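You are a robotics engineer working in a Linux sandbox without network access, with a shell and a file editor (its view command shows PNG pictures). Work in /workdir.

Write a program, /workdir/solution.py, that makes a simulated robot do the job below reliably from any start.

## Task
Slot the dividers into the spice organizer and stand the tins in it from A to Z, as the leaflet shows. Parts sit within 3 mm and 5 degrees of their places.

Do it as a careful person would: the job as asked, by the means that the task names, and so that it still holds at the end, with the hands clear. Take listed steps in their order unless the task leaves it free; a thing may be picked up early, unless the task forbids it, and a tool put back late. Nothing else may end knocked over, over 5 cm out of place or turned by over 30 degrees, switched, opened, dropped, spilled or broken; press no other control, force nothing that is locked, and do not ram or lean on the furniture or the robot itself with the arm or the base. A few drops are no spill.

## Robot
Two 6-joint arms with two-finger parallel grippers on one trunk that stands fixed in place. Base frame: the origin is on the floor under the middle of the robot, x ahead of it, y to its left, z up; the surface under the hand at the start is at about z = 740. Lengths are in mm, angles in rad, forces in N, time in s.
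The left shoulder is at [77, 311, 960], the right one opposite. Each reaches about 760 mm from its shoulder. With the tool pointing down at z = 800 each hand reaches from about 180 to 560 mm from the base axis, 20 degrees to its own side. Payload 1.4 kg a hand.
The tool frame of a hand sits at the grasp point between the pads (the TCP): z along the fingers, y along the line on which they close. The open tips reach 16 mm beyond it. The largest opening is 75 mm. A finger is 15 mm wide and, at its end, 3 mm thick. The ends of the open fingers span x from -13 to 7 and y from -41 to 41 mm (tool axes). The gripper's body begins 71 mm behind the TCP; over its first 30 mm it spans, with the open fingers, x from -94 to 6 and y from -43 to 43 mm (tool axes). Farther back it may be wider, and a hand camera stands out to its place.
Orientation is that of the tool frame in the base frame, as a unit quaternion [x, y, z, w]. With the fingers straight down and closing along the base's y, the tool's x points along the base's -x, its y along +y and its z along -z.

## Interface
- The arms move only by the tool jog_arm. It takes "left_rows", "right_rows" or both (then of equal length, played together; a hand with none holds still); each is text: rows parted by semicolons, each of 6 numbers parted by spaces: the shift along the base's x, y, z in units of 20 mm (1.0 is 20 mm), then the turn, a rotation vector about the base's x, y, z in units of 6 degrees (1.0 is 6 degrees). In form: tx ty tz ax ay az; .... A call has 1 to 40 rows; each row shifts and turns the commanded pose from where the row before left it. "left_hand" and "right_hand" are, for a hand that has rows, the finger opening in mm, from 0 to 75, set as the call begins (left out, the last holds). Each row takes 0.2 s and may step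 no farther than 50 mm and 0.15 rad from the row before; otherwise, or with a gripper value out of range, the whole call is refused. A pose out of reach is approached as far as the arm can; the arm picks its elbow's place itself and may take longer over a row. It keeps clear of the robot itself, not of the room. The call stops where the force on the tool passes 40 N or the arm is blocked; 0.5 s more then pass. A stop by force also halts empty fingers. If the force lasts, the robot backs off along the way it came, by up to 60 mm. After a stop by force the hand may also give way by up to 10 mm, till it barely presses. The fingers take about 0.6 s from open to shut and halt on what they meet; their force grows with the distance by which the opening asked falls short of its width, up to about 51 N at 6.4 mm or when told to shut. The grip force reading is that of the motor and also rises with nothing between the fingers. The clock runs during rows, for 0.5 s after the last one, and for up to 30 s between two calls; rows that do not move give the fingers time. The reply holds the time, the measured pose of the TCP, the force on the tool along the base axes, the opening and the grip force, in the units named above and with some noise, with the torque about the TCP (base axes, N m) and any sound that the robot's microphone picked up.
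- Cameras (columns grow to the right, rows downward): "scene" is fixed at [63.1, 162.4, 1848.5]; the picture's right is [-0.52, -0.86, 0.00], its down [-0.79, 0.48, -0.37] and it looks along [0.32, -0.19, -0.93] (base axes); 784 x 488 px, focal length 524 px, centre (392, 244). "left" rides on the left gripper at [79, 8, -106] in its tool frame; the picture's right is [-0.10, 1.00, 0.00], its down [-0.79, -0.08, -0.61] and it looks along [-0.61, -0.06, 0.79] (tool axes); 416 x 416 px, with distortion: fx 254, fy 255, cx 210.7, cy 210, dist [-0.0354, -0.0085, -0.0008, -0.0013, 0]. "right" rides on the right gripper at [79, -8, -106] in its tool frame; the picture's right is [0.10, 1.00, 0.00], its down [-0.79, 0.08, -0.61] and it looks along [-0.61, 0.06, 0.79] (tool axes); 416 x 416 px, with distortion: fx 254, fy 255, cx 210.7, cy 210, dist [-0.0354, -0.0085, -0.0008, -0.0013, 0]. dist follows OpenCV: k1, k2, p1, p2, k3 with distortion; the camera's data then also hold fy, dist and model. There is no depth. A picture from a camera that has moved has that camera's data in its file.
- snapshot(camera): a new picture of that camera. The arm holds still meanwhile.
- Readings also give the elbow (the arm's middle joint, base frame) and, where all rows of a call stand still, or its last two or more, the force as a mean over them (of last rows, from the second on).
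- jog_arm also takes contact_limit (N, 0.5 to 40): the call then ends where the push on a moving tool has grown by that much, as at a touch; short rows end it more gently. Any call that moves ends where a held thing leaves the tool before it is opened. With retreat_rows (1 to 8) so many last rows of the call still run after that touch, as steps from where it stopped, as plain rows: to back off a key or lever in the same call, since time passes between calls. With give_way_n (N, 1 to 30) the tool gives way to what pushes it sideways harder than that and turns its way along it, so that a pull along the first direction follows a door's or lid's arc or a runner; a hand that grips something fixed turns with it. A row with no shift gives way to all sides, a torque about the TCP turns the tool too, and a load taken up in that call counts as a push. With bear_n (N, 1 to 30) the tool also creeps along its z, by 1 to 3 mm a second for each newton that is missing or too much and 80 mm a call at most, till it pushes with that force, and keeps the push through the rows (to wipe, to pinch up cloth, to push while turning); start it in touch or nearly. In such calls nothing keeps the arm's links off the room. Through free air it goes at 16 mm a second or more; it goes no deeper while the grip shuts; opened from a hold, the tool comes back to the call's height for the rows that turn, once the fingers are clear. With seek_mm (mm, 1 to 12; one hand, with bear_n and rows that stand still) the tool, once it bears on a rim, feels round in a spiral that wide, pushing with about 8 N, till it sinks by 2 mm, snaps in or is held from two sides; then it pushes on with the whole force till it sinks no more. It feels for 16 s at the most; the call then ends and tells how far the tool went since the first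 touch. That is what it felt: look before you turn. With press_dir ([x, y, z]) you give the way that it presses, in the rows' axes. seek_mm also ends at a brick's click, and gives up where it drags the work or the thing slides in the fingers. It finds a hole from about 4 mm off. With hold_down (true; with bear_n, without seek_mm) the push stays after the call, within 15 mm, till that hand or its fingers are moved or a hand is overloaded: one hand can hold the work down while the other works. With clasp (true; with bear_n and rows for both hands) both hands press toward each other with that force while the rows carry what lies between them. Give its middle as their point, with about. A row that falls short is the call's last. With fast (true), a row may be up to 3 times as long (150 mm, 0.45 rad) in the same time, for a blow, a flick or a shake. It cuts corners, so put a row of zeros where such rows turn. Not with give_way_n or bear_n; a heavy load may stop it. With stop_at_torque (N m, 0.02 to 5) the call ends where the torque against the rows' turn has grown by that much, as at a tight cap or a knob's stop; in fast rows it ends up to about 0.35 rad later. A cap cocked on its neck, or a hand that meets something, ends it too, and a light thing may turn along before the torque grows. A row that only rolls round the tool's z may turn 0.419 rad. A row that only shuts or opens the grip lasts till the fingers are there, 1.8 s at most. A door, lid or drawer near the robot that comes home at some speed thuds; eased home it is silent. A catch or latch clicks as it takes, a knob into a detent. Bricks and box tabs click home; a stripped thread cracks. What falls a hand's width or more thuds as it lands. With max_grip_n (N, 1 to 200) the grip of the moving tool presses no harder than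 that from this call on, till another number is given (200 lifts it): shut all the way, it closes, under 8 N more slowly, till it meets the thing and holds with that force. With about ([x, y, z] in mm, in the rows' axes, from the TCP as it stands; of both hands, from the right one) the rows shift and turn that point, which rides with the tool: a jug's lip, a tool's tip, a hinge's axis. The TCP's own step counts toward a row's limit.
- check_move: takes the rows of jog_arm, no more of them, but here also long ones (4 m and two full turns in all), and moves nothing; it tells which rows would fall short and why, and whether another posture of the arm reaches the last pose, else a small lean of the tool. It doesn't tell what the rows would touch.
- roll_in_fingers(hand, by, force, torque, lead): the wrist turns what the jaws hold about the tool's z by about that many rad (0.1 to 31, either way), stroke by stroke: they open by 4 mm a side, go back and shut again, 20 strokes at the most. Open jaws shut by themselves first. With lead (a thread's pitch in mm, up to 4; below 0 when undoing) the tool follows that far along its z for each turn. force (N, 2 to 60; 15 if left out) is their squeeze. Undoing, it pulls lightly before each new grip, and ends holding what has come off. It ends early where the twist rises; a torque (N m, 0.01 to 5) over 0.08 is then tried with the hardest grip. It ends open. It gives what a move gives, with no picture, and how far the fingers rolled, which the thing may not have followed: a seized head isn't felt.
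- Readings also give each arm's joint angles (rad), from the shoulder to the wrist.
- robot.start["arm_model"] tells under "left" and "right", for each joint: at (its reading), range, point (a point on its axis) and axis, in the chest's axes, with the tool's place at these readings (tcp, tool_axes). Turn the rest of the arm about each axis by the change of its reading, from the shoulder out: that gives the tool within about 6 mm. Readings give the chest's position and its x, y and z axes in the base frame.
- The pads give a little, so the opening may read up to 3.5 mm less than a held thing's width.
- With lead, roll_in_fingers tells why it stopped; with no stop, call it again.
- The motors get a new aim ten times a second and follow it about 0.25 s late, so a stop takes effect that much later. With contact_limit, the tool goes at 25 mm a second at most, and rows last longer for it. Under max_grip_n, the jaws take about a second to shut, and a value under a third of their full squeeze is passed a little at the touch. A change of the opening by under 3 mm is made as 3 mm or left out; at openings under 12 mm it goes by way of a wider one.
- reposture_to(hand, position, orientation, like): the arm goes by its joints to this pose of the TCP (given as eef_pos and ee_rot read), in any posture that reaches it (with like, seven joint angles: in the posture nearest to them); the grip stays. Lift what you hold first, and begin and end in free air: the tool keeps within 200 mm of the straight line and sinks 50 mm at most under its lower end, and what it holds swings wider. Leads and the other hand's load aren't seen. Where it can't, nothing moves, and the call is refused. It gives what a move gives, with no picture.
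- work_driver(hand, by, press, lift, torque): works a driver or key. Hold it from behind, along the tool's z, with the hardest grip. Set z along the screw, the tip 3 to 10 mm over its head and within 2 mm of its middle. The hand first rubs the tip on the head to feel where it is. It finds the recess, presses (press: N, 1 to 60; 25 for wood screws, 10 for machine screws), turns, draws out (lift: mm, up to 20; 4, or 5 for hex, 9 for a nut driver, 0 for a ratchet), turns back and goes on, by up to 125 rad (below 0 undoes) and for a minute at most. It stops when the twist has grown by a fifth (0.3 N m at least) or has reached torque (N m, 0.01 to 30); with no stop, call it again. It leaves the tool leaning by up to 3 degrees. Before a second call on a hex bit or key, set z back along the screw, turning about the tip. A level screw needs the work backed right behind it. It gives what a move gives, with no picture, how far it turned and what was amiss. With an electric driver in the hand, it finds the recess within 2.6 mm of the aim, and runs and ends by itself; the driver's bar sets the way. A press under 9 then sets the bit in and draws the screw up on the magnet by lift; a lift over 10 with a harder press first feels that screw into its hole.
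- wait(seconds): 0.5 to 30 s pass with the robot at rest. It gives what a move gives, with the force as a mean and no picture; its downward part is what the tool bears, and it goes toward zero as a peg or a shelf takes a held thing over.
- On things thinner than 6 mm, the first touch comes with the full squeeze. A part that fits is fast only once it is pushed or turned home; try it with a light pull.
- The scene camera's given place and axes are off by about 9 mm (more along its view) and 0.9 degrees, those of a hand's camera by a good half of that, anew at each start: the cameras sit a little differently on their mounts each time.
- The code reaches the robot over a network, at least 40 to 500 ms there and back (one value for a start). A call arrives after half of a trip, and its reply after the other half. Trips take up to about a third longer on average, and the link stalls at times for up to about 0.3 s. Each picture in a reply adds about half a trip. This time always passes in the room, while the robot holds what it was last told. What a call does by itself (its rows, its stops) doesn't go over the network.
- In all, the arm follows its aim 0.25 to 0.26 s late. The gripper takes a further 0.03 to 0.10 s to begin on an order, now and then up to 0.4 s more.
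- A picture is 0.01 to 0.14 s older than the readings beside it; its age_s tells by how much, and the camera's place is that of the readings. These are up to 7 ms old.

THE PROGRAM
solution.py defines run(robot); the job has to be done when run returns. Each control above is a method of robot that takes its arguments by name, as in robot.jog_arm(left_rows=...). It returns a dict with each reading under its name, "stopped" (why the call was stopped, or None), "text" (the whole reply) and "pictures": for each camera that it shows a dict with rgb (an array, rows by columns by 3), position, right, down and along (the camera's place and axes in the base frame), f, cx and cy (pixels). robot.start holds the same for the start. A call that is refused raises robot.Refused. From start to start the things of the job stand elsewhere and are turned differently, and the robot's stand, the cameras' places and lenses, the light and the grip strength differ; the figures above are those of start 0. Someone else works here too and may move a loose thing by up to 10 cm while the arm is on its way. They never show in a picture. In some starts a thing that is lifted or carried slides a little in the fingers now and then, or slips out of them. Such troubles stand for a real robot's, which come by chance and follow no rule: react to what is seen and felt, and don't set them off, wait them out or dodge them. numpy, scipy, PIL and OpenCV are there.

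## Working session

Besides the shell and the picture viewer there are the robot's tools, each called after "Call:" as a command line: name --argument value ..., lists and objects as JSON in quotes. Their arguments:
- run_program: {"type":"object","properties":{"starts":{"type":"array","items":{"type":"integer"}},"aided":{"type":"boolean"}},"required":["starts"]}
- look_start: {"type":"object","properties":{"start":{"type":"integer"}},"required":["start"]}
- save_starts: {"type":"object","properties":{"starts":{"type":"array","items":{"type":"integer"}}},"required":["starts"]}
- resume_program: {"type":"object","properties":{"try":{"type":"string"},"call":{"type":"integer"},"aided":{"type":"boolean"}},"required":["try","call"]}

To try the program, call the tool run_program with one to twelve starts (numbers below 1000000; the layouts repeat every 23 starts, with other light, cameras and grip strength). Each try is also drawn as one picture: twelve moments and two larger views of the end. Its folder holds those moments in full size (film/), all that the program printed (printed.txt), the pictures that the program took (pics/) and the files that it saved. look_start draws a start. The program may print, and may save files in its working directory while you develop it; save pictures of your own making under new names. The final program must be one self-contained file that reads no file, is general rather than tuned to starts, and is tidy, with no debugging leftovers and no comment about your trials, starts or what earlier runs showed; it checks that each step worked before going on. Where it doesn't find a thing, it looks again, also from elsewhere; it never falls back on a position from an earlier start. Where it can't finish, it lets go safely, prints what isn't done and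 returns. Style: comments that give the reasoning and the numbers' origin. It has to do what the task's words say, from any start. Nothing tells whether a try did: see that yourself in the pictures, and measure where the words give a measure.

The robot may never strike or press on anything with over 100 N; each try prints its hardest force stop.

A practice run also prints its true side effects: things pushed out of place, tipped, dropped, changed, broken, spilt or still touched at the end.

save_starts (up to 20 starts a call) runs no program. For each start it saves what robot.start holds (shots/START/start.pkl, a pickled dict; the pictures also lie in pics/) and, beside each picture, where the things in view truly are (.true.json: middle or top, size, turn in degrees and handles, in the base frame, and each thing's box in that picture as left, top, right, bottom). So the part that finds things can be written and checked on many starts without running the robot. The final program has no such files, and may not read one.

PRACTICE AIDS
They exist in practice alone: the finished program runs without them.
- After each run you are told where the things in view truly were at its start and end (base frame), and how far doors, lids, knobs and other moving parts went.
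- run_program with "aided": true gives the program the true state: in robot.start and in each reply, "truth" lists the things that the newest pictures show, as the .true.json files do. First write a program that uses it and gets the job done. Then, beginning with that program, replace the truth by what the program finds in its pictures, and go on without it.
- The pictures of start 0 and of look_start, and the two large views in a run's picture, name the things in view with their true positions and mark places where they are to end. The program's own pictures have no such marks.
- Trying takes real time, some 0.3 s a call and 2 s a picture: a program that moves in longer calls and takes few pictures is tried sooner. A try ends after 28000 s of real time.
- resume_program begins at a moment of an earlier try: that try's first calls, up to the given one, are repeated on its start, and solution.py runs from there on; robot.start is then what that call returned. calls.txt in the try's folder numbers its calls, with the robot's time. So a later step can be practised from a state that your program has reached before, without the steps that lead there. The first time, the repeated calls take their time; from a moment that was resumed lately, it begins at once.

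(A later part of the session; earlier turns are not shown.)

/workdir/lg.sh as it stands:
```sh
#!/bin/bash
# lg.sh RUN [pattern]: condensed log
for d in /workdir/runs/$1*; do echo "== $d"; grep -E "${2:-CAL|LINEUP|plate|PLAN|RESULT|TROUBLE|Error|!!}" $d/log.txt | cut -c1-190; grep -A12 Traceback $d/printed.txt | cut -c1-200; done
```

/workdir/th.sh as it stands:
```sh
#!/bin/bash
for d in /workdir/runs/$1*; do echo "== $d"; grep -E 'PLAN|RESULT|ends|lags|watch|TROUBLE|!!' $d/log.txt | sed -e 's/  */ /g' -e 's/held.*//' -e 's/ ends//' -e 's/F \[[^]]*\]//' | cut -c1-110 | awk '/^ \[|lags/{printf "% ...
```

View /workdir/runs/040_start6/film.png

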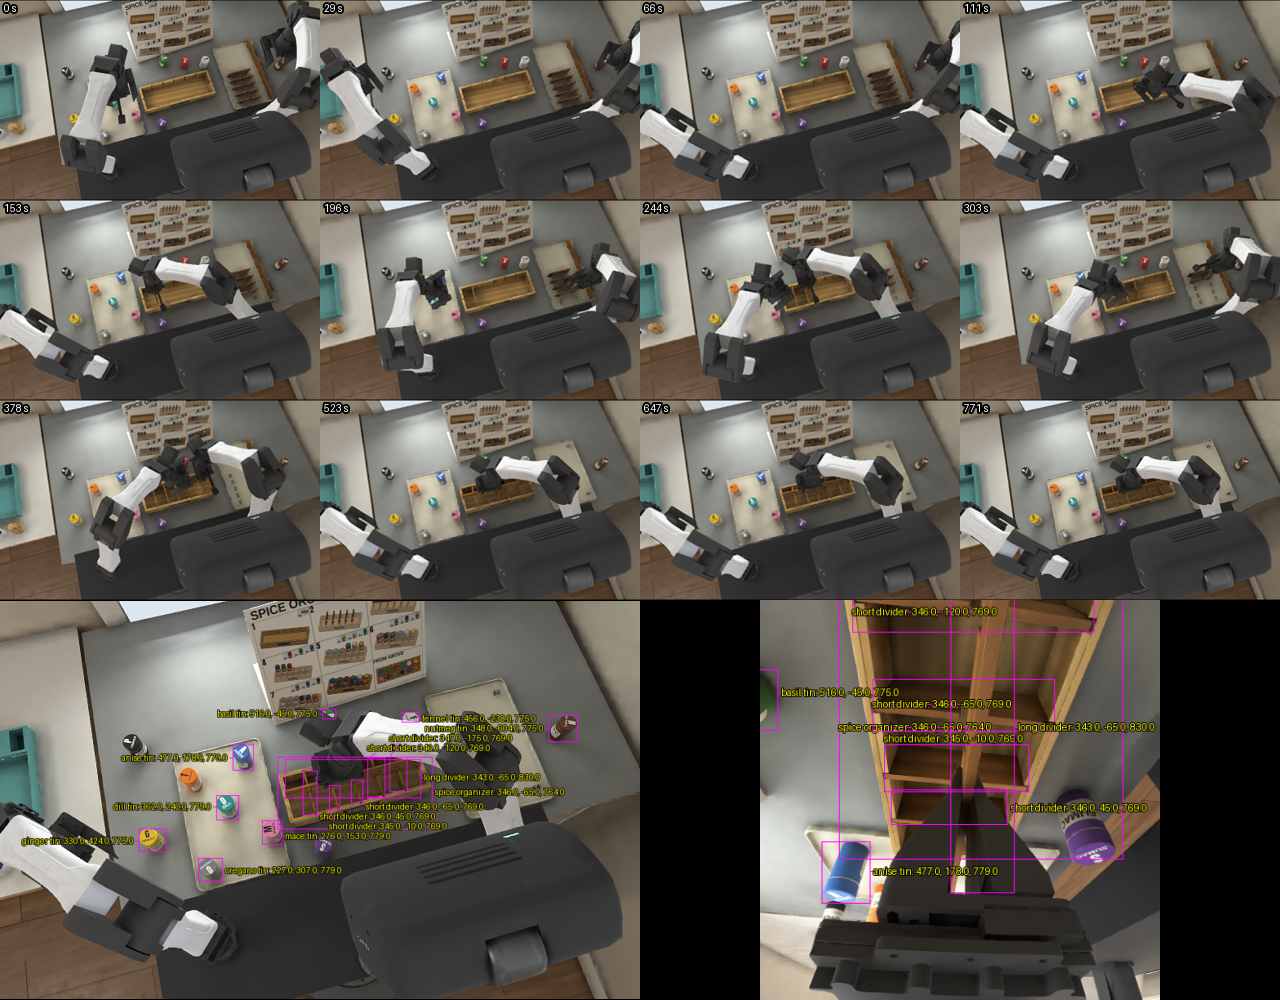

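```bash
cd /workdir && grep -E "^#(2[01][0-9]) " runs/040_start6/moves.txt | cut -c1-250; grep -h "^watch" runs/040*/log.txt | sort | uniq -c | sort -k1nr | head -40; ./th.sh 040 | cut -c1-200; ./lg.sh 040 "TROUBLE|!!|RESULT.*divider" | grep -v "cannot\|free way" | head -90
```

```text
#202 403 r let_go 2  lag [ 0.7 -0.4  0.8] 0.1 F [-1.7 -0.6  0.6] w 4.5  
#203 405 r let_go 0  lag [-0.5 -0.3 -0.8] 0.2 F [-0.3 -0.3  0.6] w 14.4  
#204 407 r rise 7  lag [ 1.1 -0.4 -0.9] 0.2 F [ 2.6  0.8 -0.2] w 14.4  
#205 412 r travel 16  lag [0.  0.1 1.1] 0.2 F [-1.5  0.9  0.1] w 20.3  
#207 414 r take 4  lag [-0.1  0.   0.5] 0.2 F [ 0.3 -0.2  0.9] w 20.3  
#208 416 r take 5  lag [0.  0.4 0.1] 0.2 F [0.1 0.4 1. ] w 20.3  
#210 419 r take 0  lag [-0.2  0.3 -0.6] 0.3 F [ 0.9 -1.1  0.5] w 4.5  
#211 421 r take 5 T lag [-0.3 -0.  -1.5] 0.0 F [ 0.1  0.5 -1.2] w 4.5  
#212 423 r rise 7  lag [-0.1  0.4 -1.9] 0.1 F [ 0.7 -0.4 -0.8] w 4.5  
#213 431 l travel 31  lag [ 2.1  0.7 -1.7] 0.2 F [0.5 1.8 0.3] w 75.0  
#214 438 r travel 25  lag [ 0.6 -1.5  2.6] 0.5 F [0.2 0.6 0.5] w 4.5  
#215 440 l rise 1  lag [-0.2 -0.   0. ] 0.0 F [ 1.4  0.1 -0.9] w 75.0  
#216 441 r rise 3  lag [-0.2  0.4 -2.7] 0.4 F [ 0.4 -0.9 -0.7] w 4.5  
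#217 445 r travel 5  lag [-0.6  0.3  2.6] 0.2 F [ 0.5  0.  -0.1] w 4.5  
#218 447 l rise 1  lag [-0.  -0.1  0. ] 0.0 F [0.9 0.8 0. ] w 75.0  
#219 449 r rise 3  lag [ 0.7  0.4 -1.2] 0.2 F [ 0.1  0.  -1.3] w 4.5  
     48 watch -20 0 45 340
     48 watch -20 0 45 360
     48 watch -30 0 45 360
      3 watch -88 -98 38 307
      2 watch -102 -122 52 287
      2 watch -19 -9 45 320
      2 watch -19 -9 45 340
      2 watch -29 -9 45 320
      2 watch -41 -41 38 287
      2 watch -51 -41 38 307
      2 watch -79 -89 38 307
      2 watch -81 -91 45 307
      2 watch -89 -89 38 307
      2 watch -91 -91 38 307
      2 watch -99 -99 38 287
      2 watch -99 -99 38 307
      1 watch -103 -123 52 287
      1 watch -11 -1 38 320
      1 watch -111 -131 38 320
      1 watch -18 -8 30 340
      1 watch -19 -9 38 360
      1 watch -29 -9 38 340
      1 watch -41 -41 38 307
      1 watch -43 -33 38 320
      1 watch -81 -91 38 307
      1 watch -87 -97 45 287
      1 watch -89 -89 38 327
      1 watch -89 -99 38 287
      1 watch -91 -91 45 287
      1 watch -91 -91 45 307
      1 watch -92 -122 45 307
      1 watch -93 -123 45 307
      1 watch 82 82 38 287
== /workdir/runs/040_start14
 PLAN short divider right lean 30 x 28.0 cost 7.3 True [ 346.24 -331.96]
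 watch -81 -91 45 307
 [ -1.6 -5.9 7.3 -0.9 -14.1 17.2]   [ 0.2 -0.3 -4.2 0.7 -4.7 6. ]   lags [1.8 2.98] [-4. 0.5 -5. -3.9 1.1 -0.8]   RESULT short divider 0 False
 [ -0.3 -3. 3.6 0.3 -11. 11.7]   [-0. 0.1 -4.8 0.6 -4.1 6.8]   lags [1.19 3.83] [-0.6 0.7 -4.6 -0.6 1.7 -2.2]   RESULT short divider 1 False
 watch -91 -91 45 307
 [-2.5 -2. 4.5 -1.9 -9.9 13.1]   [ 0.4 0.5 -4. 0.9 -3.3 5.9]   lags [1.96 2.87] [-4.1 0. -4.8 -4. 2.1 -1. ]   RESULT short divider 2 False
 [ -2. -2.7 4.8 -1.3 -11. 13.9]   [-1.9 -3.5 -0.6 -1.3 -7.1 10.4]   lags [5.41 6. ] RESULT short divider 3 False
 TROUBLE the short divider does not go in
 PLAN short divider right lean 30 x 28.0 cost 10.9 True [ 346.14 -331.22]
 watch -81 -91 45 307
 [ -2.9 -5.9 6.3 -2.3 -13.4 15.6]   [ 0.2 0. -4.3 0.8 -4.6 7.2]   lags [1.68 4.17] [ 0. 0.7 -8.4 0. 0.2 -8.1]   [ 0.1 0.8 -41.1 0.2 0.3 -39. ]   RESULT short divider 0 True
 PLAN short divider right lean 25 x 0.0 cost 1.9 True [ 382.44 -332.03]
 watch -91 -91 45 287
 [ -1.8 -5.5 6.5 -1.1 -13.2 16.7]   [ 0.4 -0.1 -4.4 1.1 -5.3 6.4]   lags [1.55 3.41] [-0.3 0.7 -8.4 -0.3 0.5 -8.7]   [ 0.9 -0. -40.5 0.9 -0.5 -40.2]   RESULT short divider 0 True
 PLAN short divider right lean 20 x 0.0 cost 1.3 True [ 418.6 -328.96]
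 watch -81 -91 38 307
 [ -0.6 -4.7 5.2 0.2 -13.2 14.7]   [ 0.3 -0.1 -4.2 1. -5.3 6.9]   lags [1.83 3.88] [-0.1 0.8 -8.4 -0.1 0.9 -8.3]   [ 0.6 -0.3 -41. 0.6 -0.5 -40. ]   RESULT short divider 0 True
 PLAN short divider right lean 15 x 0.0 cost 1.1 True [ 455.69 -332. ]
 watch -91 -91 38 307
 [ -1.3 -4.5 4.3 -0.4 -13.6 15. ]   [ 0.6 -0.1 -5.9 1.2 -4.6 4.5]   lags [0.13 1.49] [-0.2 0.9 -8.7 -0.1 1.1 -7.9]   [ -1.4 -0.2 -41.1 -1.4 -0.2 -40.3]   RESULT short divider 0 True
 PLAN short divider right lean 10 x 0.0 cost 1.0 True [ 490.52 -332.13]
 watch -91 -91 38 307
 [ -1. -3.7 4.2 -0.3 -12. 13.7]   [ 0.3 -0.3 -6.7 1. -5.8 4.1]   lags [-0.66 1.07] [-0.6 -0. -8.5 -0.6 0.1 -6.6]   [ -1.3 0.1 -40.9 -1.3 -0.4 -40.2]   RESULT short divider 0 True
 PLAN long divider right lean 30 x 23.0 cost 4.7 True [ 488.37 -440.49]
 watch -11 -1 38 320
 [ -5.9 -4. 7.5 -3.7 -28.6 36.5]   [ 0.6 0. -6.5 1.1 -9. 10. ]   lags [-0.53 6. ] [ 0.6 0.1 -12.9 0.6 -0.8 -8.2]   [ -1. -0.2 -40.5 -1. -0.6 -39.5]   RESULT long divider 0 True
 PLAN anise tin left lean 15 x 0.0 cost 2.0 True [431.95 229.51]
 RESULT anise tin 0 [0.65 0. ]
 PLAN basil tin left lean 20 x 0.0 cost 2.2 True [343.54 -35.78]
 RESULT basil tin 0 [-0.9 0.53]
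 PLAN chili tin right lean 30 x 0.0 cost 2.2 True [ 354.9 -112.58]
 PLAN chili tin left lean 30 x 0.0 cost 4.5 True [530.84 6.99]
 RESULT chili tin 0 [-0.31 0.35]
 PLAN dill tin left lean 30 x 0.0 cost 3.0 True [458.59 335.48]
 PLAN dill tin right lean 35 x 0.0 cost 3.6 True [530.11 -50.57]
 RESULT dill tin 0 [1.78 0.9 ]
 RESULT dill tin 1 [ 0.33 -1.05]
 PLAN fennel tin right lean 69 x 0.0 cost 7.6 True [ 801.25 -311.54]
 PLAN fennel tin right lean 20 x 0.0 cost 3.9 True [ 528.68 -102.93]
 RESULT fennel tin 0 [ 0.07 -0.61]
 PLAN ginger tin right lean 20 x 0.0 cost 2.1 True [347.69 110.32]
 RESULT ginger tin 0 [ 0.9 -3. ]
 RESULT ginger tin 1 [-1.1 -1.45]
 RESULT ginger tin 2 [-1.98 -0.21]
 RESULT ginger tin 3 [-1.56 -1.3 ]
 PLAN mace tin left lean 50 x 0.0 cost 6.0 True [661.36 35.26]
 TROUBLE the mace tin is not where it was
 PLAN mace tin right lean 65 x 0.0 cost 6.1 True [656.89 35.95]
 PLAN mace tin left lean 15 x 0.0 cost 3.6 True [476.68 119.12]
 RESULT mace tin 0 [-2.28 0.64]
 RESULT mace tin 1 [0.01 0.17]
 PLAN nutmeg tin right lean 25 x 0.0 cost 2.2 True [ 398.02 -174.74]
 RESULT nutmeg tin 0 [-1.33 -0.35]
 PLAN oregano tin left lean 20 x 0.0 cost 2.0 True [535.56 371.67]
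 RESULT oregano tin 0 [ 0.4 -0.83]
 PLAN pepper tin left lean 30 x 0.0 cost 2.7 True [597.18 474.03]
 PLAN pepper tin right lean 40 x 0.0 cost 3.6 True [473.55 -49.1 ]
 RESULT pepper tin 0 [-0.42 -0.24]
 PLAN sumac tin left lean 30 x 0.0 cost 2.7 True [406.78 469.28]
 PLAN sumac tin right lean 40 x 0.0 cost 3.6 True [ 473.54 -104.31]
 RESULT sumac tin 0 [-0.02 0.63]
 PLAN turmeric tin left lean 40 x 0.0 cost 3.7 True [607.3 114.42]
 PLAN turmeric tin right lean 35 x 0.0 cost 3.7 True [ 471.76 -159.82]
 RESULT turmeric tin 0 [ 0.64 -1.49]
 RESULT turmeric tin 1 [-0.29 -1.1 ]
== /workdir/runs/040_start18
 PLAN short divider right lean 15 x 0.0 cost 1.1 True [ 372.32 -489.4 ]
 watch -93 -123 45 307
 [ -3. -3.9 4.8 -2.3 -11.6 14.9]   [-0.2 -0.3 -5.8 0.5 -5.4 5. ]   lags [0.18 2.04] [-0.7 0.1 -9.1 -0.7 0. -9. ]   [ -0. 0.8 -40.9 -0. -0.4 -40. ]   RESULT short divider 0 True
 PLAN short divider right lean 10 x 0.0 cost 0.9 True [ 408.93 -489.53]
 watch -92 -122 45 307
 [ -0.6 -3.3 4.9 0.1 -11.5 14.1]   [-0.1 -0.4 -5.9 0.6 -5.4 5.1]   lags [0.13 2.07] [-0.2 -0.6 -8.1 -0.2 -0.3 -9.3]   [ 0. -0.3 -40.3 0. -0.6 -39.1]   RESULT short divider 0 True
 PLAN short divider right lean 10 x 0.0 cost 0.8 True [ 445.12 -489.74]
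 watch -102 -122 52 287
 [ -1.5 -3.5 4.9 -0.8 -11.7 14.2]   [ 0. -0.2 -5.9 0.7 -5.2 4.9]   lags [0.1 1.93] [-0.1 -0.4 -7.3 -0.1 0.1 -8.1]   [ 0.4 -0.1 -40.7 0.4 -0.6 -39.7]   RESULT short divider 0 True
 PLAN short divider right lean 10 x 0.0 cost 0.8 True [ 480.78 -489.57]
 watch -102 -122 52 287
 [ -1.4 -3. 5.3 -0.6 -12.4 14.8]   [-0.2 -0.3 -5.5 0.4 -4.1 5.6]   lags [0.5 2.63] [-0.6 0.1 -9.1 -0.6 1.1 -9. ]   [ -2.7 -0.4 -38. -2.7 -0.2 -39.4]   RESULT short divider 0 True
 PLAN short divider right lean 15 x 0.0 cost 1.0 True [ 515.64 -489.56]
 watch -103 -123 52 287
 [ -1.1 -3.1 5.8 -0.3 -11.6 15.9]   [ 0.3 -0.2 -5.9 0.9 -4.6 5.1]   lags [0.15 2.12] [ -0.2 0.7 -10.6 -0.2 0.9 -8.9]   [ 1.4 0.1 -40.5 1.4 -0.5 -41.2]   RESULT short divider 0 True
 PLAN long divider right lean 20 x 28.0 cost 4.4 True [ 513.49 -597.97]
 watch -43 -33 38 320
 [ -4. -3.9 6.7 -1.6 -29.4 37.6]   [ 0.7 0.6 -4.7 1. -5.6 5.5]   lags [1.26 2.52] [ 0.9 0.5 -11.8 0.9 -0.9 -8.3]   [ 0.2 -0.3 -40.4 0.2 -1.3 -39.4]   RESULT long divider 0 True
 PLAN anise tin left lean 55 x 0.0 cost 4.4 True [583.65 147.59]
 PLAN anise tin right lean 0 x 0.0 cost 2.7 True [ 369.59 -306.26]
 RESULT anise tin 0 [-1.51 3.21]
 RESULT anise tin 1 [0.07 1.21]
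 PLAN basil tin left lean 50 x 0.0 cost 3.7 True [528.48 344.13]
 TROUBLE the basil tin is not where it was
 PLAN basil tin left lean 50 x 0.0 cost 5.0 True [529.58 342.83]
 PLAN basil tin right lean 0 x 0.0 cost 2.7 True [ 399.28 -260.19]
 RESULT basil tin 0 [-1.54 0.74]
 RESULT basil tin 1 [-0.37 1.42]
 PLAN chili tin right lean 35 x 0.0 cost 3.1 True [ 489.77 -722.69]
 PLAN chili tin right lean 0 x 0.0 cost 3.2 True [ 431.19 -209.21]
 RESULT chili tin 0 [ 0.67 -0.8 ]
 PLAN dill tin left lean 45 x 0.0 cost 3.2 True [491.38 149.46]
 PLAN dill tin right lean 5 x 0.0 cost 3.2 True [ 459.5 -166.18]
 RESULT dill tin 0 [-1.26 1.33]
 RESULT dill tin 1 [0.72 0.54]
 PLAN fennel tin right lean 55 x 0.0 cost 5.1 True [ 732.6 -446.16]
 PLAN fennel tin right lean 10 x 0.0 cost 3.6 True [ 491.59 -117.88]
 RESULT fennel tin 0 [-0.23 0.98]
 PLAN ginger tin left lean 45 x 0.0 cost 3.1 True [454.74 354.58]
 PLAN ginger tin right lean 20 x 0.0 cost 3.7 True [518.05 -73.51]
 RESULT ginger tin 0 [0.39 1.38]
 PLAN mace tin right lean 20 x 0.0 cost 2.1 True [441.17 64.47]
 RESULT mace tin 0 [-1.32 -0.54]
 PLAN nutmeg tin right lean 40 x 0.0 cost 3.7 True [ 665.56 -174.99]
 PLAN nutmeg tin right lean 0 x 0.0 cost 3.0 True [ 447.83 -287.55]
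 RESULT nutmeg tin 0 [-0.16 1.26]
 PLAN oregano tin right lean 20 x 0.0 cost 2.5 True [365.97 146.48]
 RESULT oregano tin 0 [-0.63 0.51]
 PLAN pepper tin left lean 50 x 0.0 cost 4.7 True [521.94 220.67]
 PLAN pepper tin right lean 10 x 0.0 cost 3.4 True [ 506.91 -194.28]
 RESULT pepper tin 0 [0.15 1.69]
 RESULT pepper tin 1 [0.85 1.68]
 RESULT pepper tin 2 [0.6 0.68]
 PLAN sumac tin left lean 65 x 0.0 cost 13.1 (array([ 345., -145.]), np.False_) [748.01 80.68]
 TROUBLE the sumac tin is not where it was
 PLAN sumac tin left lean 73 x 0.0 cost 16.7 True [752.27 85.18]
 TROUBLE the organizer is not where it was
 PLAN sumac tin left lean 73 x 4.0 cost 20.9 (array([ 345., -145.]), np.False_) [760.08 79.85]
 PLAN sumac tin right lean 15 x 0.0 cost 1.9 True [ 348.63 -148.21]
 RESULT sumac tin 0 [-1.47 -1.23]
 RESULT sumac tin 1 [-1.14 0.1 ]
 PLAN turmeric tin left lean 55 x 0.0 cost 6.0 True [745.24 223.33]
 PLAN turmeric tin right lean 20 x 0.0 cost 3.8 True [ 560.09 -105.91]
 RESULT turmeric tin 0 [0.44 1.01]
 PLAN chili tin right lean 10 x 0.0 cost 4.5 True [ 428.09 -212.05]
 RESULT chili tin 0 [ 2.03 -0.14]
 RESULT chili tin 1 [-0.41 -0.35]
 PLAN nutmeg tin right lean 10 x 0.0 cost 4.0 True [ 442.74 -289.82]
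 RESULT nutmeg tin 0 [0.41 2.03]
 RESULT nutmeg tin 1 [0.37 1.76]
 RESULT nutmeg tin 2 [1.62 0.81]
 RESULT nutmeg tin 3 [1.62 1.05]
 PLAN turmeric tin right lean 20 x 0.0 cost 4.2 True [ 560.43 -104.66]
 RESULT turmeric tin 0 [0.21 2.35]
 RESULT turmeric tin 1 [0.81 1.62]
 RESULT turmeric tin 2 [0.73 1.63]
 RESULT turmeric tin 3 [0.92 1.04]
 PLAN fennel tin right lean 15 x 0.0 cost 4.2 True [ 483.67 -120.28]
 RESULT fennel tin 0 [-1.07 1.81]
 RESULT fennel tin 1 [1.2 0.74]
 PLAN nutmeg tin right lean 10 x 0.0 cost 3.7 True [ 443.23 -288.6 ]
 RESULT nutmeg tin 0 [1.59 1.23]
 RESULT nutmeg tin 1 [0.2 0.91]
== /workdir/runs/040_start3
 PLAN short divider right lean 5 x 0.0 cost 8.6 (array([ 360., -145.]), np.False_) [ 375.03 -326.42]
 PLAN short divider left lean 25 x 0.0 cost 1.3 True [ 359.93 -145.74]
 watch 82 82 38 287
 [ -4. -5.4 5.8 -3.3 -13.1 15.8]   [ 0.2 0.4 -6.8 0.9 -4.5 4.7]   lags [-0.81 1.73] [ 0.9 0.6 -9. 0.9 0.6 -8.8]   [ 0.9 0.3 -38.8 0.9 0.2 -39.4]   RESULT short divider 0 True
 PLAN short divider right lean 30 x 15.0 cost 4.6 True [ 409.78 -327.27]
 watch -87 -97 45 287
 [ -1.1 -4.5 4.8 -0.4 -13. 14.6]   [ 0.2 -0.2 -3.4 0.7 -4.7 6.8]   lags [2.59 3.85] [ -0.3 -0.2 -10.1 -0.3 -0.2 -9.9]   [ -0.3 -0.2 -40.5 -0.3 -0.5 -39.9]   RESULT short divider 0 True
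 PLAN short divider right lean 25 x 0.0 cost 1.7 True [ 447.27 -325.2 ]
 watch -88 -98 38 307
 [ -1.9 -5. 4.3 -1.2 -13.3 13.8]   [ 0.4 0.3 -4.3 1.1 -5.1 7. ]   lags [1.71 4.01] [-0. 0.8 -9.1 -0. 0.4 -9.2]   [ 0.6 0.6 -43.7 0.6 0.4 -43.9]   RESULT short divider 0 True
 PLAN short divider right lean 15 x 0.0 cost 1.3 True [ 485.68 -328.82]
 watch -88 -98 38 307
 [ -0.3 -4.1 4.9 0.3 -12.9 13.6]   [ 0.2 -0.3 -4.4 0.8 -5.1 7.2]   lags [1.6 4.17] [ 0.1 0.3 -8.6 0.1 0.2 -8.7]   [ 0.7 -0.1 -41.4 0.7 -0.4 -41.1]   RESULT short divider 0 True
 PLAN short divider right lean 15 x 0.0 cost 1.2 True [ 519.31 -329.69]
 watch -88 -98 38 307
 [ -1.1 -3.7 4. -0.4 -11.9 12.8]   [ 0.2 -0. -5.9 1.1 -4.9 6.8]   lags [0.06 3.78] [ 0.1 -0. -8.3 0.1 -0.4 -7.6]   [ 0.4 -0.2 -40.4 0.4 -0.8 -39.6]   RESULT short divider 0 True
 PLAN long divider right lean 30 x 23.0 cost 4.8 True [ 513.35 -437.97]
 watch -18 -8 30 340
 [ -5.8 -4.5 7. -3.6 -30.5 35.3]   [ 0.4 0. -7.4 1.1 -8.9 11.9]   lags [-1. 6.] [ 0.6 0.3 -11.2 0.7 -0.2 -4.3]   [ -0.1 -0.2 -39.7 -0.1 0.7 -39.7]   RESULT long divider 0 True
 PLAN anise tin left lean 40 x 0.0 cost 2.6 True [648.7 469.57]
 PLAN anise tin right lean 50 x 0.0 cost 5.0 True [593.68 93.34]
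 RESULT anise tin 0 [0.4 0.6]
 PLAN basil tin right lean 40 x 0.0 cost 2.5 True [366.4 -19.08]
 PLAN basil tin left lean 35 x 0.0 cost 6.2 True [588.44 40.03]
 RESULT basil tin 0 [ 0.63 -0.32]
 PLAN chili tin right lean 40 x 0.0 cost 2.7 True [ 686.61 -187.99]
 TROUBLE the chili tin is not where it was
 PLAN chili tin right lean 45 x 0.0 cost 4.9 True [ 699.1 -176.48]
 PLAN chili tin left lean 40 x 0.0 cost 6.6 True [579.88 -12.43]
 RESULT chili tin 0 [-0.09 -0.71]
 PLAN dill tin left lean 45 x 0.0 cost 4.2 True [519.58 292.71]
 PLAN dill tin right lean 35 x 0.0 cost 3.7 True [572.73 -69.3 ]
 RESULT dill tin 0 [1.05 0.09]
 PLAN fennel tin right lean 25 x 0.0 cost 2.1 True [ 597.61 -312.03]
 TROUBLE the fennel tin is not where it was
 PLAN fennel tin right lean 25 x 0.0 cost 2.1 True [ 572.77 -402.62]
 RESULT fennel tin 0 [ 0.44 -0.25]
 PLAN ginger tin right lean 20 x 0.0 cost 2.2 True [398.85 56.88]
 RESULT ginger tin 0 [ 3.07 -2.73]
 RESULT ginger tin 1 [ 1.05 -0.33]
 PLAN mace tin left lean 25 x 0.0 cost 2.2 True [600.46 313.71]
 RESULT mace tin 0 [1.36 0.06]
 PLAN nutmeg tin right lean 35 x 0.0 cost 2.3 True [ 518.44 -549.69]
 PLAN nutmeg tin left lean 25 x 0.0 cost 4.8 True [532.37 49.44]
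 RESULT nutmeg tin 0 [ 0.18 -2.48]
 RESULT nutmeg tin 1 [ 1.48 -1.15]
 RESULT nutmeg tin 2 [ 1.63 -0.84]
 RESULT nutmeg tin 3 [-0.76 -0.19]
 PLAN oregano tin left lean 30 x 0.0 cost 2.8 True [410.01 345.82]
 PLAN oregano tin right lean 40 x 0.0 cost 3.6 True [524.19 -8.95]
 RESULT oregano tin 0 [ 1.59 -0.18]
 RESULT oregano tin 1 [-1.3 -0.88]
 RESULT oregano tin 2 [-0.62 -1.19]
 PLAN pepper tin left lean 35 x 0.0 cost 3.1 True [484.46 522.6 ]
 PLAN pepper tin right lean 40 x 0.0 cost 3.6 True [516.94 -63.52]
 RESULT pepper tin 0 [-1.75 -0.22]
< truncated lines 257-697 >
... right lean 15 x 0.0 cost 3.6 True [ 530.44 -124.68]
 RESULT ginger tin 0 [-0.37 0.49]
 PLAN mace tin left lean 0 x 0.0 cost 1.6 True [364.7 207.99]
 RESULT mace tin 0 [-2.09 1.51]
 RESULT mace tin 1 [0.58 1.04]
 PLAN nutmeg tin right lean 10 x 0.0 cost 2.0 True [ 476.2 -343.91]
 RESULT nutmeg tin 0 [-1.1 -0.52]
 PLAN oregano tin left lean 15 x 0.0 cost 2.1 True [288.93 343.91]
 RESULT oregano tin 0 [-1.32 2.1 ]
 RESULT oregano tin 1 [0.34 0.05]
 PLAN pepper tin left lean 20 x 0.0 cost 2.6 True [501.64 155.67]
 RESULT pepper tin 0 [-2.37 -0.4 ]
 RESULT pepper tin 1 [ 0.05 -0.66]
 PLAN sumac tin left lean 35 x 0.0 cost 3.4 True [382.79 473.1 ]
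 PLAN sumac tin right lean 10 x 0.0 cost 3.4 True [ 452.36 -129.99]
 RESULT sumac tin 0 [-0.8 0.52]
 PLAN turmeric tin left lean 45 x 0.0 cost 4.4 True [497.3 250.72]
 PLAN turmeric tin right lean 10 x 0.0 cost 3.6 True [ 493.02 -165.5 ]
 RESULT turmeric tin 0 [-2.03 -1.47]
 RESULT turmeric tin 1 [-1.94 -0.21]
 RESULT turmeric tin 2 [-0.28 -0.39]
 PLAN ginger tin right lean 15 x 0.0 cost 3.8 True [ 528.4 -122.14]
 RESULT ginger tin 0 [-2.18 0.24]
 RESULT ginger tin 1 [-1.38 0.57]
== /workdir/runs/040_start6
 PLAN short divider right lean 10 x 0.0 cost 1.0 True [ 227.49 -393.08]
 watch -89 -89 38 327
 [ -1.7 -1.9 5.1 -0.9 -10.4 14.9]   [ 0.3 -0.1 -6.4 0.9 -4.6 4.4]   lags [-0.37 1.41] [ 0.3 -0.1 -7.7 0.3 0.2 -8.4]   [ 1.1 -0.1 -41. 1.1 -0.3 -41. ]   RESULT short divider 0 True
 PLAN short divider right lean 5 x 0.0 cost 0.8 True [ 260.61 -392.51]
 watch -79 -89 38 307
 [ -2.3 -2.1 4.4 -1.6 -10.2 14.2]   [ 0.2 0.1 -6.6 0.8 -4.6 3.9]   lags [-0.62 0.91] [-0.1 -0.2 -7.5 -0.1 0.2 -7.8]   [ 0.2 -0.4 -42.1 0.2 -0.2 -41.9]   RESULT short divider 0 True
 PLAN short divider right lean 5 x 0.0 cost 0.7 True [ 296.53 -392.38]
 watch -79 -89 38 307
 [ -1. -3.6 6.2 -0.2 -12.3 15.7]   [ 0.1 0.1 -6.4 0.8 -4.6 4.4]   lags [-0.4 1.43] [ 0.6 -0.1 -8.6 0.6 0.1 -9.3]   [ -1.6 0.1 -40.9 -1.6 0.2 -40.1]   RESULT short divider 0 True
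 PLAN short divider right lean 5 x 0.0 cost 0.7 True [ 332.32 -392.23]
 watch -89 -89 38 307
 [ -1.5 -3. 6.4 -0.8 -11.7 15.5]   [-0.1 0.1 -7.9 0.6 -5. 4.2]   lags [-1. 1.19] [ 0.1 0.6 -8.1 0.1 0.6 -7.9]   [ -1.3 -0.1 -40.5 -1.3 -0.2 -40.8]   RESULT short divider 0 True
 PLAN short divider right lean 5 x 0.0 cost 0.7 True [ 367.88 -392.27]
 watch -89 -89 38 307
 [ -1.3 -2.8 6.6 -0.6 -11.3 15.7]   [-0.2 0.2 -7.5 0.6 -4.6 4.7]   lags [-1. 1.71] [ -0.1 0.4 -10.2 -0.1 0.8 -8.9]   [ -1.1 -0.5 -40.3 -1.1 -0.3 -40.8]   RESULT short divider 0 True
 PLAN long divider right lean 10 x -22.0 cost 3.8 True [ 366.94 -500.59]
 watch -20 0 45 340
 watch -20 0 45 360
 watch -30 0 45 360
 TROUBLE the other hand cannot get a view of the divider
 PLAN long divider right lean 10 x -22.0 cost 8.3 True [ 366.88 -498.37]
 watch -20 0 45 340
 watch -20 0 45 360
 watch -30 0 45 360
 TROUBLE the other hand cannot get a view of the divider
 PLAN long divider right lean 10 x -22.0 cost 13.3 True [ 366.88 -498.37]
 watch -20 0 45 340
 watch -20 0 45 360
 watch -30 0 45 360
 TROUBLE the other hand cannot get a view of the divider
 PLAN long divider right lean 10 x -22.0 cost 18.3 True [ 366.88 -498.37]
 watch -20 0 45 340
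 watch -20 0 45 360
 watch -30 0 45 360
 TROUBLE the other hand cannot get a view of the divider
 PLAN long divider right lean 10 x -22.0 cost 23.3 True [ 366.88 -498.37]
 watch -20 0 45 340
 watch -20 0 45 360
 watch -30 0 45 360
 TROUBLE the other hand cannot get a view of the divider
 PLAN long divider right lean 10 x -22.0 cost 28.3 True [ 366.88 -498.37]
 watch -20 0 45 340
 watch -20 0 45 360
 watch -30 0 45 360
 TROUBLE the other hand cannot get a view of the divider
 PLAN long divider right lean 10 x -22.0 cost 33.3 True [ 366.88 -498.37]
 watch -20 0 45 340
 watch -20 0 45 360
 watch -30 0 45 360
 TROUBLE the other hand cannot get a view of the divider
 PLAN long divider right lean 10 x -22.0 cost 38.3 True [ 366.88 -498.37]
 watch -20 0 45 340
 watch -20 0 45 360
 watch -30 0 45 360
 TROUBLE the other hand cannot get a view of the divider
 PLAN long divider right lean 10 x -22.0 cost 43.3 True [ 366.88 -498.37]
 watch -20 0 45 340
 watch -20 0 45 360
 watch -30 0 45 360
 TROUBLE the other hand cannot get a view of the divider
 PLAN long divider right lean 10 x -22.0 cost 48.3 True [ 366.88 -498.37]
 watch -20 0 45 340
 watch -20 0 45 360
 watch -30 0 45 360
 TROUBLE the other hand cannot get a view of the divider
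 PLAN long divider right lean 10 x -22.0 cost 53.3 True [ 366.88 -498.37]
 watch -20 0 45 340
 watch -20 0 45 360
 watch -30 0 45 360
 TROUBLE the other hand cannot get a view of the divider
 PLAN long divider right lean 10 x -22.0 cost 58.3 True [ 366.88 -498.37]
 watch -20 0 45 340
 watch -20 0 45 360
 watch -30 0 45 360
 TROUBLE the other hand cannot get a view of the divider
 TROUBLE GIVEN UP long divider
 TROUBLE ROUND the long divider is not in
 PLAN long divider right lean 10 x -22.0 cost 63.3 True [ 366.88 -498.37]
 watch -20 0 45 340
 watch -20 0 45 360
 watch -30 0 45 360
 TROUBLE the other hand cannot get a view of the divider
 PLAN long divider right lean 10 x -22.0 cost 68.3 True [ 366.88 -498.37]
 watch -20 0 45 340
 watch -20 0 45 360
 watch -30 0 45 360
 TROUBLE the other hand cannot get a view of the divider
 PLAN long divider right lean 10 x -22.0 cost 73.3 True [ 366.88 -498.37]
 watch -20 0 45 340
 watch -20 0 45 360
 watch -30 0 45 360
 TROUBLE the other hand cannot get a view of the divider
 PLAN long divider right lean 10 x -22.0 cost 78.3 True [ 366.88 -498.37]
 watch -20 0 45 340
 watch -20 0 45 360
 watch -30 0 45 360
 TROUBLE the other hand cannot get a view of the divider
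 PLAN long divider right lean 10 x -22.0 cost 83.3 True [ 366.88 -498.37]
 watch -20 0 45 340
 watch -20 0 45 360
 watch -30 0 45 360
 TROUBLE the other hand cannot get a view of the divider
 PLAN long divider right lean 10 x -22.0 cost 88.3 True [ 366.88 -498.37]
 watch -20 0 45 340
 watch -20 0 45 360
 watch -30 0 45 360
 TROUBLE the other hand cannot get a view of the divider
 PLAN long divider right lean 10 x -22.0 cost 93.3 True [ 366.88 -498.37]
 watch -20 0 45 340
 watch -20 0 45 360
 watch -30 0 45 360
 TROUBLE the other hand cannot get a view of the divider
 PLAN long divider right lean 10 x -22.0 cost 98.3 True [ 366.88 -498.37]
 watch -20 0 45 340
 watch -20 0 45 360
 watch -30 0 45 360
 TROUBLE the other hand cannot get a view of the divider
 PLAN long divider right lean 10 x -22.0 cost 103.3 True [ 366.88 -498.37]
 watch -20 0 45 340
 watch -20 0 45 360
 watch -30 0 45 360
 TROUBLE the other hand cannot get a view of the divider
 PLAN long divider right lean 10 x -22.0 cost 108.3 True [ 366.88 -498.37]
 watch -20 0 45 340
 watch -20 0 45 360
 watch -30 0 45 360
 TROUBLE the other hand cannot get a view of the divider
 PLAN long divider right lean 10 x -22.0 cost 113.3 True [ 366.88 -498.37]
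 watch -20 0 45 340
 watch -20 0 45 360
 watch -30 0 45 360
 TROUBLE the other hand cannot get a view of the divider
 PLAN long divider right lean 10 x -22.0 cost 118.3 True [ 366.88 -498.37]
 watch -20 0 45 340
 watch -20 0 45 360
 watch -30 0 45 360
 TROUBLE the other hand cannot get a view of the divider
 TROUBLE GIVEN UP long divider
 TROUBLE ROUND the long divider is not in
 PLAN long divider right lean 10 x -22.0 cost 123.3 True [ 366.88 -498.37]
 watch -20 0 45 340
 watch -20 0 45 360
 watch -30 0 45 360
 TROUBLE the other hand cannot get a view of the divider
 PLAN long divider right lean 10 x -22.0 cost 128.3 True [ 366.88 -498.37]
 watch -20 0 45 340
 watch -20 0 45 360
 watch -30 0 45 360
 TROUBLE the other hand cannot get a view of the divider
 PLAN long divider right lean 10 x -22.0 cost 133.3 True [ 366.88 -498.37]
 watch -20 0 45 340
 watch -20 0 45 360
 watch -30 0 45 360
 TROUBLE the other hand cannot get a view of the divider
 PLAN long divider right lean 10 x -22.0 cost 138.3 True [ 366.88 -498.37]
 watch -20 0 45 340
 watch -20 0 45 360
 watch -30 0 45 360
 TROUBLE the other hand cannot get a view of the divider
 PLAN long divider right lean 10 x -22.0 cost 143.3 True [ 366.88 -498.37]
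 watch -20 0 45 340
 watch -20 0 45 360
 watch -30 0 45 360
 TROUBLE the other hand cannot get a view of the divider
 PLAN long divider right lean 10 x -22.0 cost 148.3 True [ 366.88 -498.37]
 watch -20 0 45 340
 watch -20 0 45 360
 watch -30 0 45 360
 TROUBLE the other hand cannot get a view of the divider
 PLAN long divider right lean 10 x -22.0 cost 153.3 True [ 366.88 -498.37]
 watch -20 0 45 340
 watch -20 0 45 360
 watch -30 0 45 360
 TROUBLE the other hand cannot get a view of the divider
 PLAN long divider right lean 10 x -22.0 cost 158.3 True [ 366.88 -498.37]
 watch -20 0 45 340
 watch -20 0 45 360
 watch -30 0 45 360
 TROUBLE the other hand cannot get a view of the divider
 PLAN long divider right lean 10 x -22.0 cost 163.3 True [ 366.88 -498.37]
 watch -20 0 45 340
 watch -20 0 45 360
 watch -30 0 45 360
 TROUBLE the other hand cannot get a view of the divider
 PLAN long divider right lean 10 x -22.0 cost 168.3 True [ 366.88 -498.37]
 watch -20 0 45 340
 watch -20 0 45 360
 watch -30 0 45 360
 TROUBLE the other hand cannot get a view of the divider
 PLAN long divider right lean 10 x -22.0 cost 173.3 True [ 366.88 -498.37]
 watch -20 0 45 340
 watch -20 0 45 360
 watch -30 0 45 360
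 TROUBLE the other hand cannot get a view of the divider
 PLAN long divider right lean 10 x -22.0 cost 178.3 True [ 366.88 -498.37]
 watch -20 0 45 340
 watch -20 0 45 360
 watch -30 0 45 360
 TROUBLE the other hand cannot get a view of the divider
 TROUBLE GIVEN UP long divider
 TROUBLE ROUND the long divider is not in
 PLAN long divider right lean 10 x -22.0 cost 183.3 True [ 366.88 -498.37]
 watch -20 0 45 340
 watch -20 0 45 360
 watch -30 0 45 360
 TROUBLE the other hand cannot get a view of the divider
 PLAN long divider right lean 10 x -22.0 cost 188.3 True [ 366.88 -498.37]
 watch -20 0 45 340
 watch -20 0 45 360
 watch -30 0 45 360
 TROUBLE the other hand cannot get a view of the divider
 PLAN long divider right lean 10 x -22.0 cost 193.3 True [ 366.88 -498.37]
 watch -20 0 45 340
 watch -20 0 45 360
 watch -30 0 45 360
 TROUBLE the other hand cannot get a view of the divider
 PLAN long divider right lean 10 x -22.0 cost 198.3 True [ 366.88 -498.37]
 watch -20 0 45 340
 watch -20 0 45 360
 watch -30 0 45 360
 TROUBLE the other hand cannot get a view of the divider
 PLAN long divider right lean 10 x -22.0 cost 203.3 True [ 366.88 -498.37]
 watch -20 0 45 340
 watch -20 0 45 360
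 watch -30 0 45 360
 TROUBLE the other hand cannot get a view of the divider
 PLAN long divider right lean 10 x -22.0 cost 208.3 True [ 366.88 -498.37]
 watch -20 0 45 340
 watch -20 0 45 360
 watch -30 0 45 360
 TROUBLE the other hand cannot get a view of the divider
 PLAN long divider right lean 10 x -22.0 cost 213.3 True [ 366.88 -498.37]
 watch -20 0 45 340
 watch -20 0 45 360
 watch -30 0 45 360
 TROUBLE the other hand cannot get a view of the divider
 PLAN long divider right lean 10 x -22.0 cost 218.3 True [ 366.88 -498.37]
 watch -20 0 45 340
 watch -20 0 45 360
 watch -30 0 45 360
 TROUBLE the other hand cannot get a view of the divider
 PLAN long divider right lean 10 x -22.0 cost 223.3 True [ 366.88 -498.37]
 watch -20 0 45 340
 watch -20 0 45 360
 watch -30 0 45 360
 TROUBLE the other hand cannot get a view of the divider
 PLAN long divider right lean 10 x -22.0 cost 228.3 True [ 366.88 -498.37]
 watch -20 0 45 340
 watch -20 0 45 360
 watch -30 0 45 360
 TROUBLE the other hand cannot get a view of the divider
 PLAN long divider right lean 10 x -22.0 cost 233.3 True [ 366.88 -498.37]
 watch -20 0 45 340
 watch -20 0 45 360
 watch -30 0 45 360
 TROUBLE the other hand cannot get a view of the divider
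 PLAN long divider right lean 10 x -22.0 cost 238.3 True [ 366.88 -498.37]
 watch -20 0 45 340
 watch -20 0 45 360
 watch -30 0 45 360
 TROUBLE the other hand cannot get a view of the divider
 TROUBLE GIVEN UP long divider
 TROUBLE ROUND the long divider is not in
== /workdir/runs/040_start14
RESULT short divider 0 False
RESULT short divider 1 False
RESULT short divider 2 False
RESULT short divider 3 False
TROUBLE the short divider does not go in
RESULT short divider 0 True
RESULT short divider 0 True
RESULT short divider 0 True
RESULT short divider 0 True
RESULT short divider 0 True
RESULT long divider 0 True
TROUBLE the mace tin is not where it was
== /workdir/runs/040_start18
RESULT short divider 0 True
RESULT short divider 0 True
RESULT short divider 0 True
RESULT short divider 0 True
RESULT short divider 0 True
RESULT long divider 0 True
TROUBLE the basil tin is not where it was
TROUBLE the sumac tin is not where it was
TROUBLE the organizer is not where it was
== /workdir/runs/040_start3
RESULT short divider 0 True
RESULT short divider 0 True
RESULT short divider 0 True
RESULT short divider 0 True
RESULT short divider 0 True
RESULT long divider 0 True
TROUBLE the chili tin is not where it was
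TROUBLE the fennel tin is not where it was
== /workdir/runs/040_start4
RESULT short divider 0 True
RESULT short divider 0 True
RESULT short divider 0 True
RESULT short divider 0 True
RESULT short divider 0 True
RESULT long divider 0 False
RESULT long divider 1 False
RESULT long divider 2 False
RESULT long divider 3 False
TROUBLE the long divider does not go in
RESULT long divider 0 False
RESULT long divider 1 False
RESULT long divider 2 False
RESULT long divider 3 False
TROUBLE the long divider does not go in
RESULT long divider 0 False
RESULT long divider 1 False
RESULT long divider 2 False
RESULT long divider 3 False
TROUBLE the long divider does not go in
RESULT long divider 0 False
RESULT long divider 1 False
RESULT long divider 2 True
TROUBLE the oregano tin is not where it was
!! stop 734 stopped in row 2 (left hand): the force on the tool passed its limit at 40 N (the readings are from after the stop); the commanded pose is now the mea
!! stop 737 stopped in row 5 (left hand): the force on the tool passed its limit at 40 N (the readings are from after the stop); the commanded pose is now the mea
TROUBLE GIVEN UP pepper tin
TROUBLE GIVEN UP sumac tin
TROUBLE GIVEN UP turmeric tin
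TROUBLE GIVEN UP pepper tin
TROUBLE GIVEN UP sumac tin
TROUBLE GIVEN UP turmeric tin
TROUBLE GIVEN UP pepper tin
TROUBLE GIVEN UP sumac tin
TROUBLE GIVEN UP turmeric tin
TROUBLE GIVEN UP pepper tin
TROUBLE GIVEN UP sumac tin
TROUBLE GIVEN UP turmeric tin
== /workdir/runs/040_start5
RESULT short divider 0 True
RESULT short divider 0 True
RESULT short divider 0 True
RESULT short divider 0 True
RESULT short divider 0 True
RESULT long divider 0 False
RESULT long divider 1 True
== /workdir/runs/040_start6
RESULT short divider 0 True
RESULT short divider 0 True
RESULT short divider 0 True
RESULT short divider 0 True
RESULT short divider 0 True
TROUBLE GIVEN UP long divider
TROUBLE ROUND the long divider is not in
TROUBLE GIVEN UP long divider
TROUBLE ROUND the long divider is not in
TROUBLE GIVEN UP long divider
```

```bash
cd /workdir && cat th.sh; sed -i 's/RESULT/RESULT [sl][a-z]* div/; s/PLAN/PLAN [sl][a-z]* div/' th.sh; cat th.sh; ./th.sh 040_start4 | grep -A26 "PLAN long" | head -27 | cut -c1-200;  ./th.sh 040_start5 | grep -A4 "PLAN long" | cut -c1-200
```

```text
#!/bin/bash
for d in /workdir/runs/$1*; do echo "== $d"; grep -E 'PLAN|RESULT|ends|lags|watch|TROUBLE|!!' $d/log.txt | sed -e 's/  */ /g' -e 's/held.*//' -e 's/ ends//' -e 's/F \[[^]]*\]//' | cut -c1-110 | awk '/^ \[|lags/{printf "%s", $0; next} {print " " $0}'; grep -A12 Traceback $d/printed.txt; done
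#!/bin/bash
for d in /workdir/runs/$1*; do echo "== $d"; grep -E 'PLAN [sl][a-z]* div|RESULT [sl][a-z]* div|ends|lags|watch|TROUBLE|!!' $d/log.txt | sed -e 's/  */ /g' -e 's/held.*//' -e 's/ ends//' -e 's/F \[[^]]*\]//' | cut -c1-110 | awk '/^ \[|lags/{printf "%s", $0; next} {print " " $0}'; grep -A12 Traceback $d/printed.txt; done
 PLAN long divider right lean 10 x -22.0 cost 3.8 True [ 454.49 -501.28]
 watch -29 -9 45 320
 [ -5.5 -4.3 6.4 -3.2 -28. 37.3]   [ 9.1 2.3 -0.7 9.2 -5.6 0.9]   lags [ 5.25 -1. ] RESULT long divider 0 False
 [ -4.3 -4.8 8.6 -2.3 -27.9 37.1]   [ 9.7 2.3 -0.5 9.8 -4.9 2.3]   lags [ 5.47 -0.68] RESULT long divider 1 False
 watch -29 -9 45 320
 [ -4.3 -4.4 8. -2.3 -27.7 35.8]   [ 8.8 2. -0.6 8.9 -5. -0.2]   lags [ 5.41 -1. ] RESULT long divider 2 False
 [ -3.5 -5. 8.7 -1.6 -27. 36.2]   [ 8.1 1.4 -0.3 8.2 -4.6 1. ]   lags [ 5.74 -1. ] RESULT long divider 3 False
 TROUBLE the long divider does not go in
 PLAN long divider right lean 15 x -22.0 cost 8.6 True [ 454.44 -499.46]
 watch -19 -9 45 340
 [ -4.3 -4.5 6. -2.2 -25.8 36.5]   [10.4 2.4 -0.7 10.5 -5.3 1.4]   lags [ 5.27 -1. ] RESULT long divider 0 False
 [ -4.7 -4.5 7.5 -2.5 -27.1 37.3]   [ 9.4 2. -0.4 9.5 -4.5 2.6]   lags [ 5.6 -0.38] RESULT long divider 1 False
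 watch -29 -9 38 340
 [ -4.6 -4.6 7.6 -2.5 -26. 37.6]   [ 8.2 2.6 -1.1 8.3 -5. -0. ]   lags [ 4.94 -1. ] RESULT long divider 2 False
 [ -4.3 -4.3 9. -2.4 -26.7 36.3]   [ 8.1 2.2 -1.5 8.1 -4.2 2.5]   lags [ 4.49 -0.49] [ 6.6 -0. -3.6 6.8 0.5 -12.2]   RESULT long divider 3 False
 TROUBLE the long divider does not go in
 PLAN long divider right lean 25 x -22.0 cost 13.1 True [ 454.44 -499.46]
 watch -19 -9 38 360
 [ -4. -4. 6. -1.9 -26.9 36.2]   [ 8.2 1.5 -1.2 8.3 -4.6 2.6]   lags [ 4.85 -0.42] RESULT long divider 0 False
 [ -3.6 -4.9 10.8 -1.8 -27. 37.9]   [ 9.1 2.1 -0.8 9.2 -4.9 1.2]   lags [ 5.18 -1. ] RESULT long divider 1 False
 watch -19 -9 45 340
 [ -4.4 -5.7 7. -2.3 -27.1 37.6]   [ 8.3 1.9 -0.9 8.4 -4.1 3.3]   lags [5.12 0.3 ] RESULT long divider 2 False
 [ -4.7 -3.5 8.2 -2.6 -25.8 38.6]   [ 8.5 0.7 -0.8 8.6 -3.6 -0.2]   lags [ 5.18 -1. ] RESULT long divider 3 False
 TROUBLE the long divider does not go in
 PLAN long divider right lean 30 x -22.0 cost 17.4 True [ 454.44 -499.46]
 watch -19 -9 45 320
 [ -3. -4. 6.4 -0.8 -28. 36.6]   [ 2.1 -1.6 -1. 2.2 -6.8 3.3]   lags [4.99 0.32] RESULT long divider 0 False
 PLAN long divider right lean 10 x -22.0 cost 3.8 True [ 397.77 -466.46]
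 watch -111 -131 38 320
 [ -3.7 -4.9 4.4 -1.7 -25.1 34.8]   [ 5.4 -1.7 -0.2 5.6 -10.7 -0.7]   lags [ 5.76 -1. ] RESULT long divider 0 False
 [ -4.3 -5.2 4.3 -2.4 -24.2 34.4]   [ 0. -0.8 -7.3 0.3 -7.7 4.9]   lags [-1. 1.88] [-0.1 0.2 -7.1 -0.1 -0.7 -7.8]   [ -0.1 -0.8 -39.7 -0.1 -0.6 -39.8]   RESULT long divider 1 True
```

```bash
cd /workdir && cat x11.py; grep CHECKPOINT runs/040_start4/log.txt | head -7; grep CHECKPOINT runs/040_start14/log.txt | head -3; for r in 03[2-7] 040; do ./th.sh $r; done 2>/dev/null | awk '/PLAN/{p=$2" "$6" "$8} /RESULT/{k=p" "$NF; c[k]++} END{for(k in c) print k, c[k]}' | sort
```

```text
import glob
def main(robot):
    robot.n=N0
    arms,bench=restore(robot,glob.glob(f'/workdir/runs/{RUN}*/cp{N0}.pkl')[0])
    steps=[h for n,h in open_steps(bench) if n.startswith('short')]
    part=min([p for p in bench.parts if p.name.startswith('short')],key=lambda part: (part.done, part.lost, part.lost or part.pose[0, 3]))
    move=plan(arms,bench,part,steps[0]);arm=move.arm
    take(arm,part,move.start,move.grip,20)
    for home in steps[:3]:
        try:
            move=plan(arms,bench,part,home)
            if not move.final: continue
            home=inverse(bench.box)@move.goal
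            arm.travel(bench.box @ home @ pose(z=SLOT_DEPTH + 18) @ inverse(arm.held))
            post_watcher(arm,bench.box@home,16)
            for k in range(2):
                ok=thread(arm,home);say('RESULT',ok)
                if ok: arm.slide(arm.tool,bench.box@home@pose(z=SLOT_DEPTH+18)@inverse(arm.held),step=4)
        except Trouble as e: say('TROUBLE',e)
CHECKPOINT 60 short divider pic 29 t 147
CHECKPOINT 90 short divider pic 41 t 202
CHECKPOINT 120 short divider pic 53 t 250
CHECKPOINT 150 short divider pic 65 t 299
CHECKPOINT 180 short divider pic 77 t 347
CHECKPOINT 210 long divider pic 89 t 395
CHECKPOINT 424 anise tin pic 187 t 764
CHECKPOINT 54 short divider pic 26 t 103
CHECKPOINT 138 short divider pic 68 t 249
CHECKPOINT 168 short divider pic 80 t 297
-1. -0.2 PLAN True 1
-1.6 -0.2 PLAN True 1
-1.9 -0.4 PLAN True 1
-3.5 -0.4 PLAN True 1
0.1 0.4 PLAN True 1
0.2 -0.5 PLAN True 1
0.6 0.3 PLAN True 1
0.8 -0.2 PLAN False 3
0.8 -0.2 PLAN True 1
1. -0.3 PLAN True 1
1.3 0.2 PLAN True 1
long 10 -22.0 False 6
long 10 -22.0 True 2
long 15 -22.0 False 4
long 20 -27.0 False 1
long 20 -27.0 True 1
long 20 28.0 True 1
long 25 -22.0 False 4
long 30 -22.0 False 2
long 30 -22.0 True 1
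long 30 23.0 False 1
long 30 23.0 True 3
short 10 0.0 False 1
short 10 0.0 True 16
short 15 0.0 False 6
short 15 0.0 True 10
short 20 0.0 True 2
short 25 0.0 False 24
short 25 0.0 True 6
short 30 15.0 False 31
short 30 15.0 True 2
short 30 28.0 False 4
short 30 28.0 True 1
short 5 0.0 True 11
```

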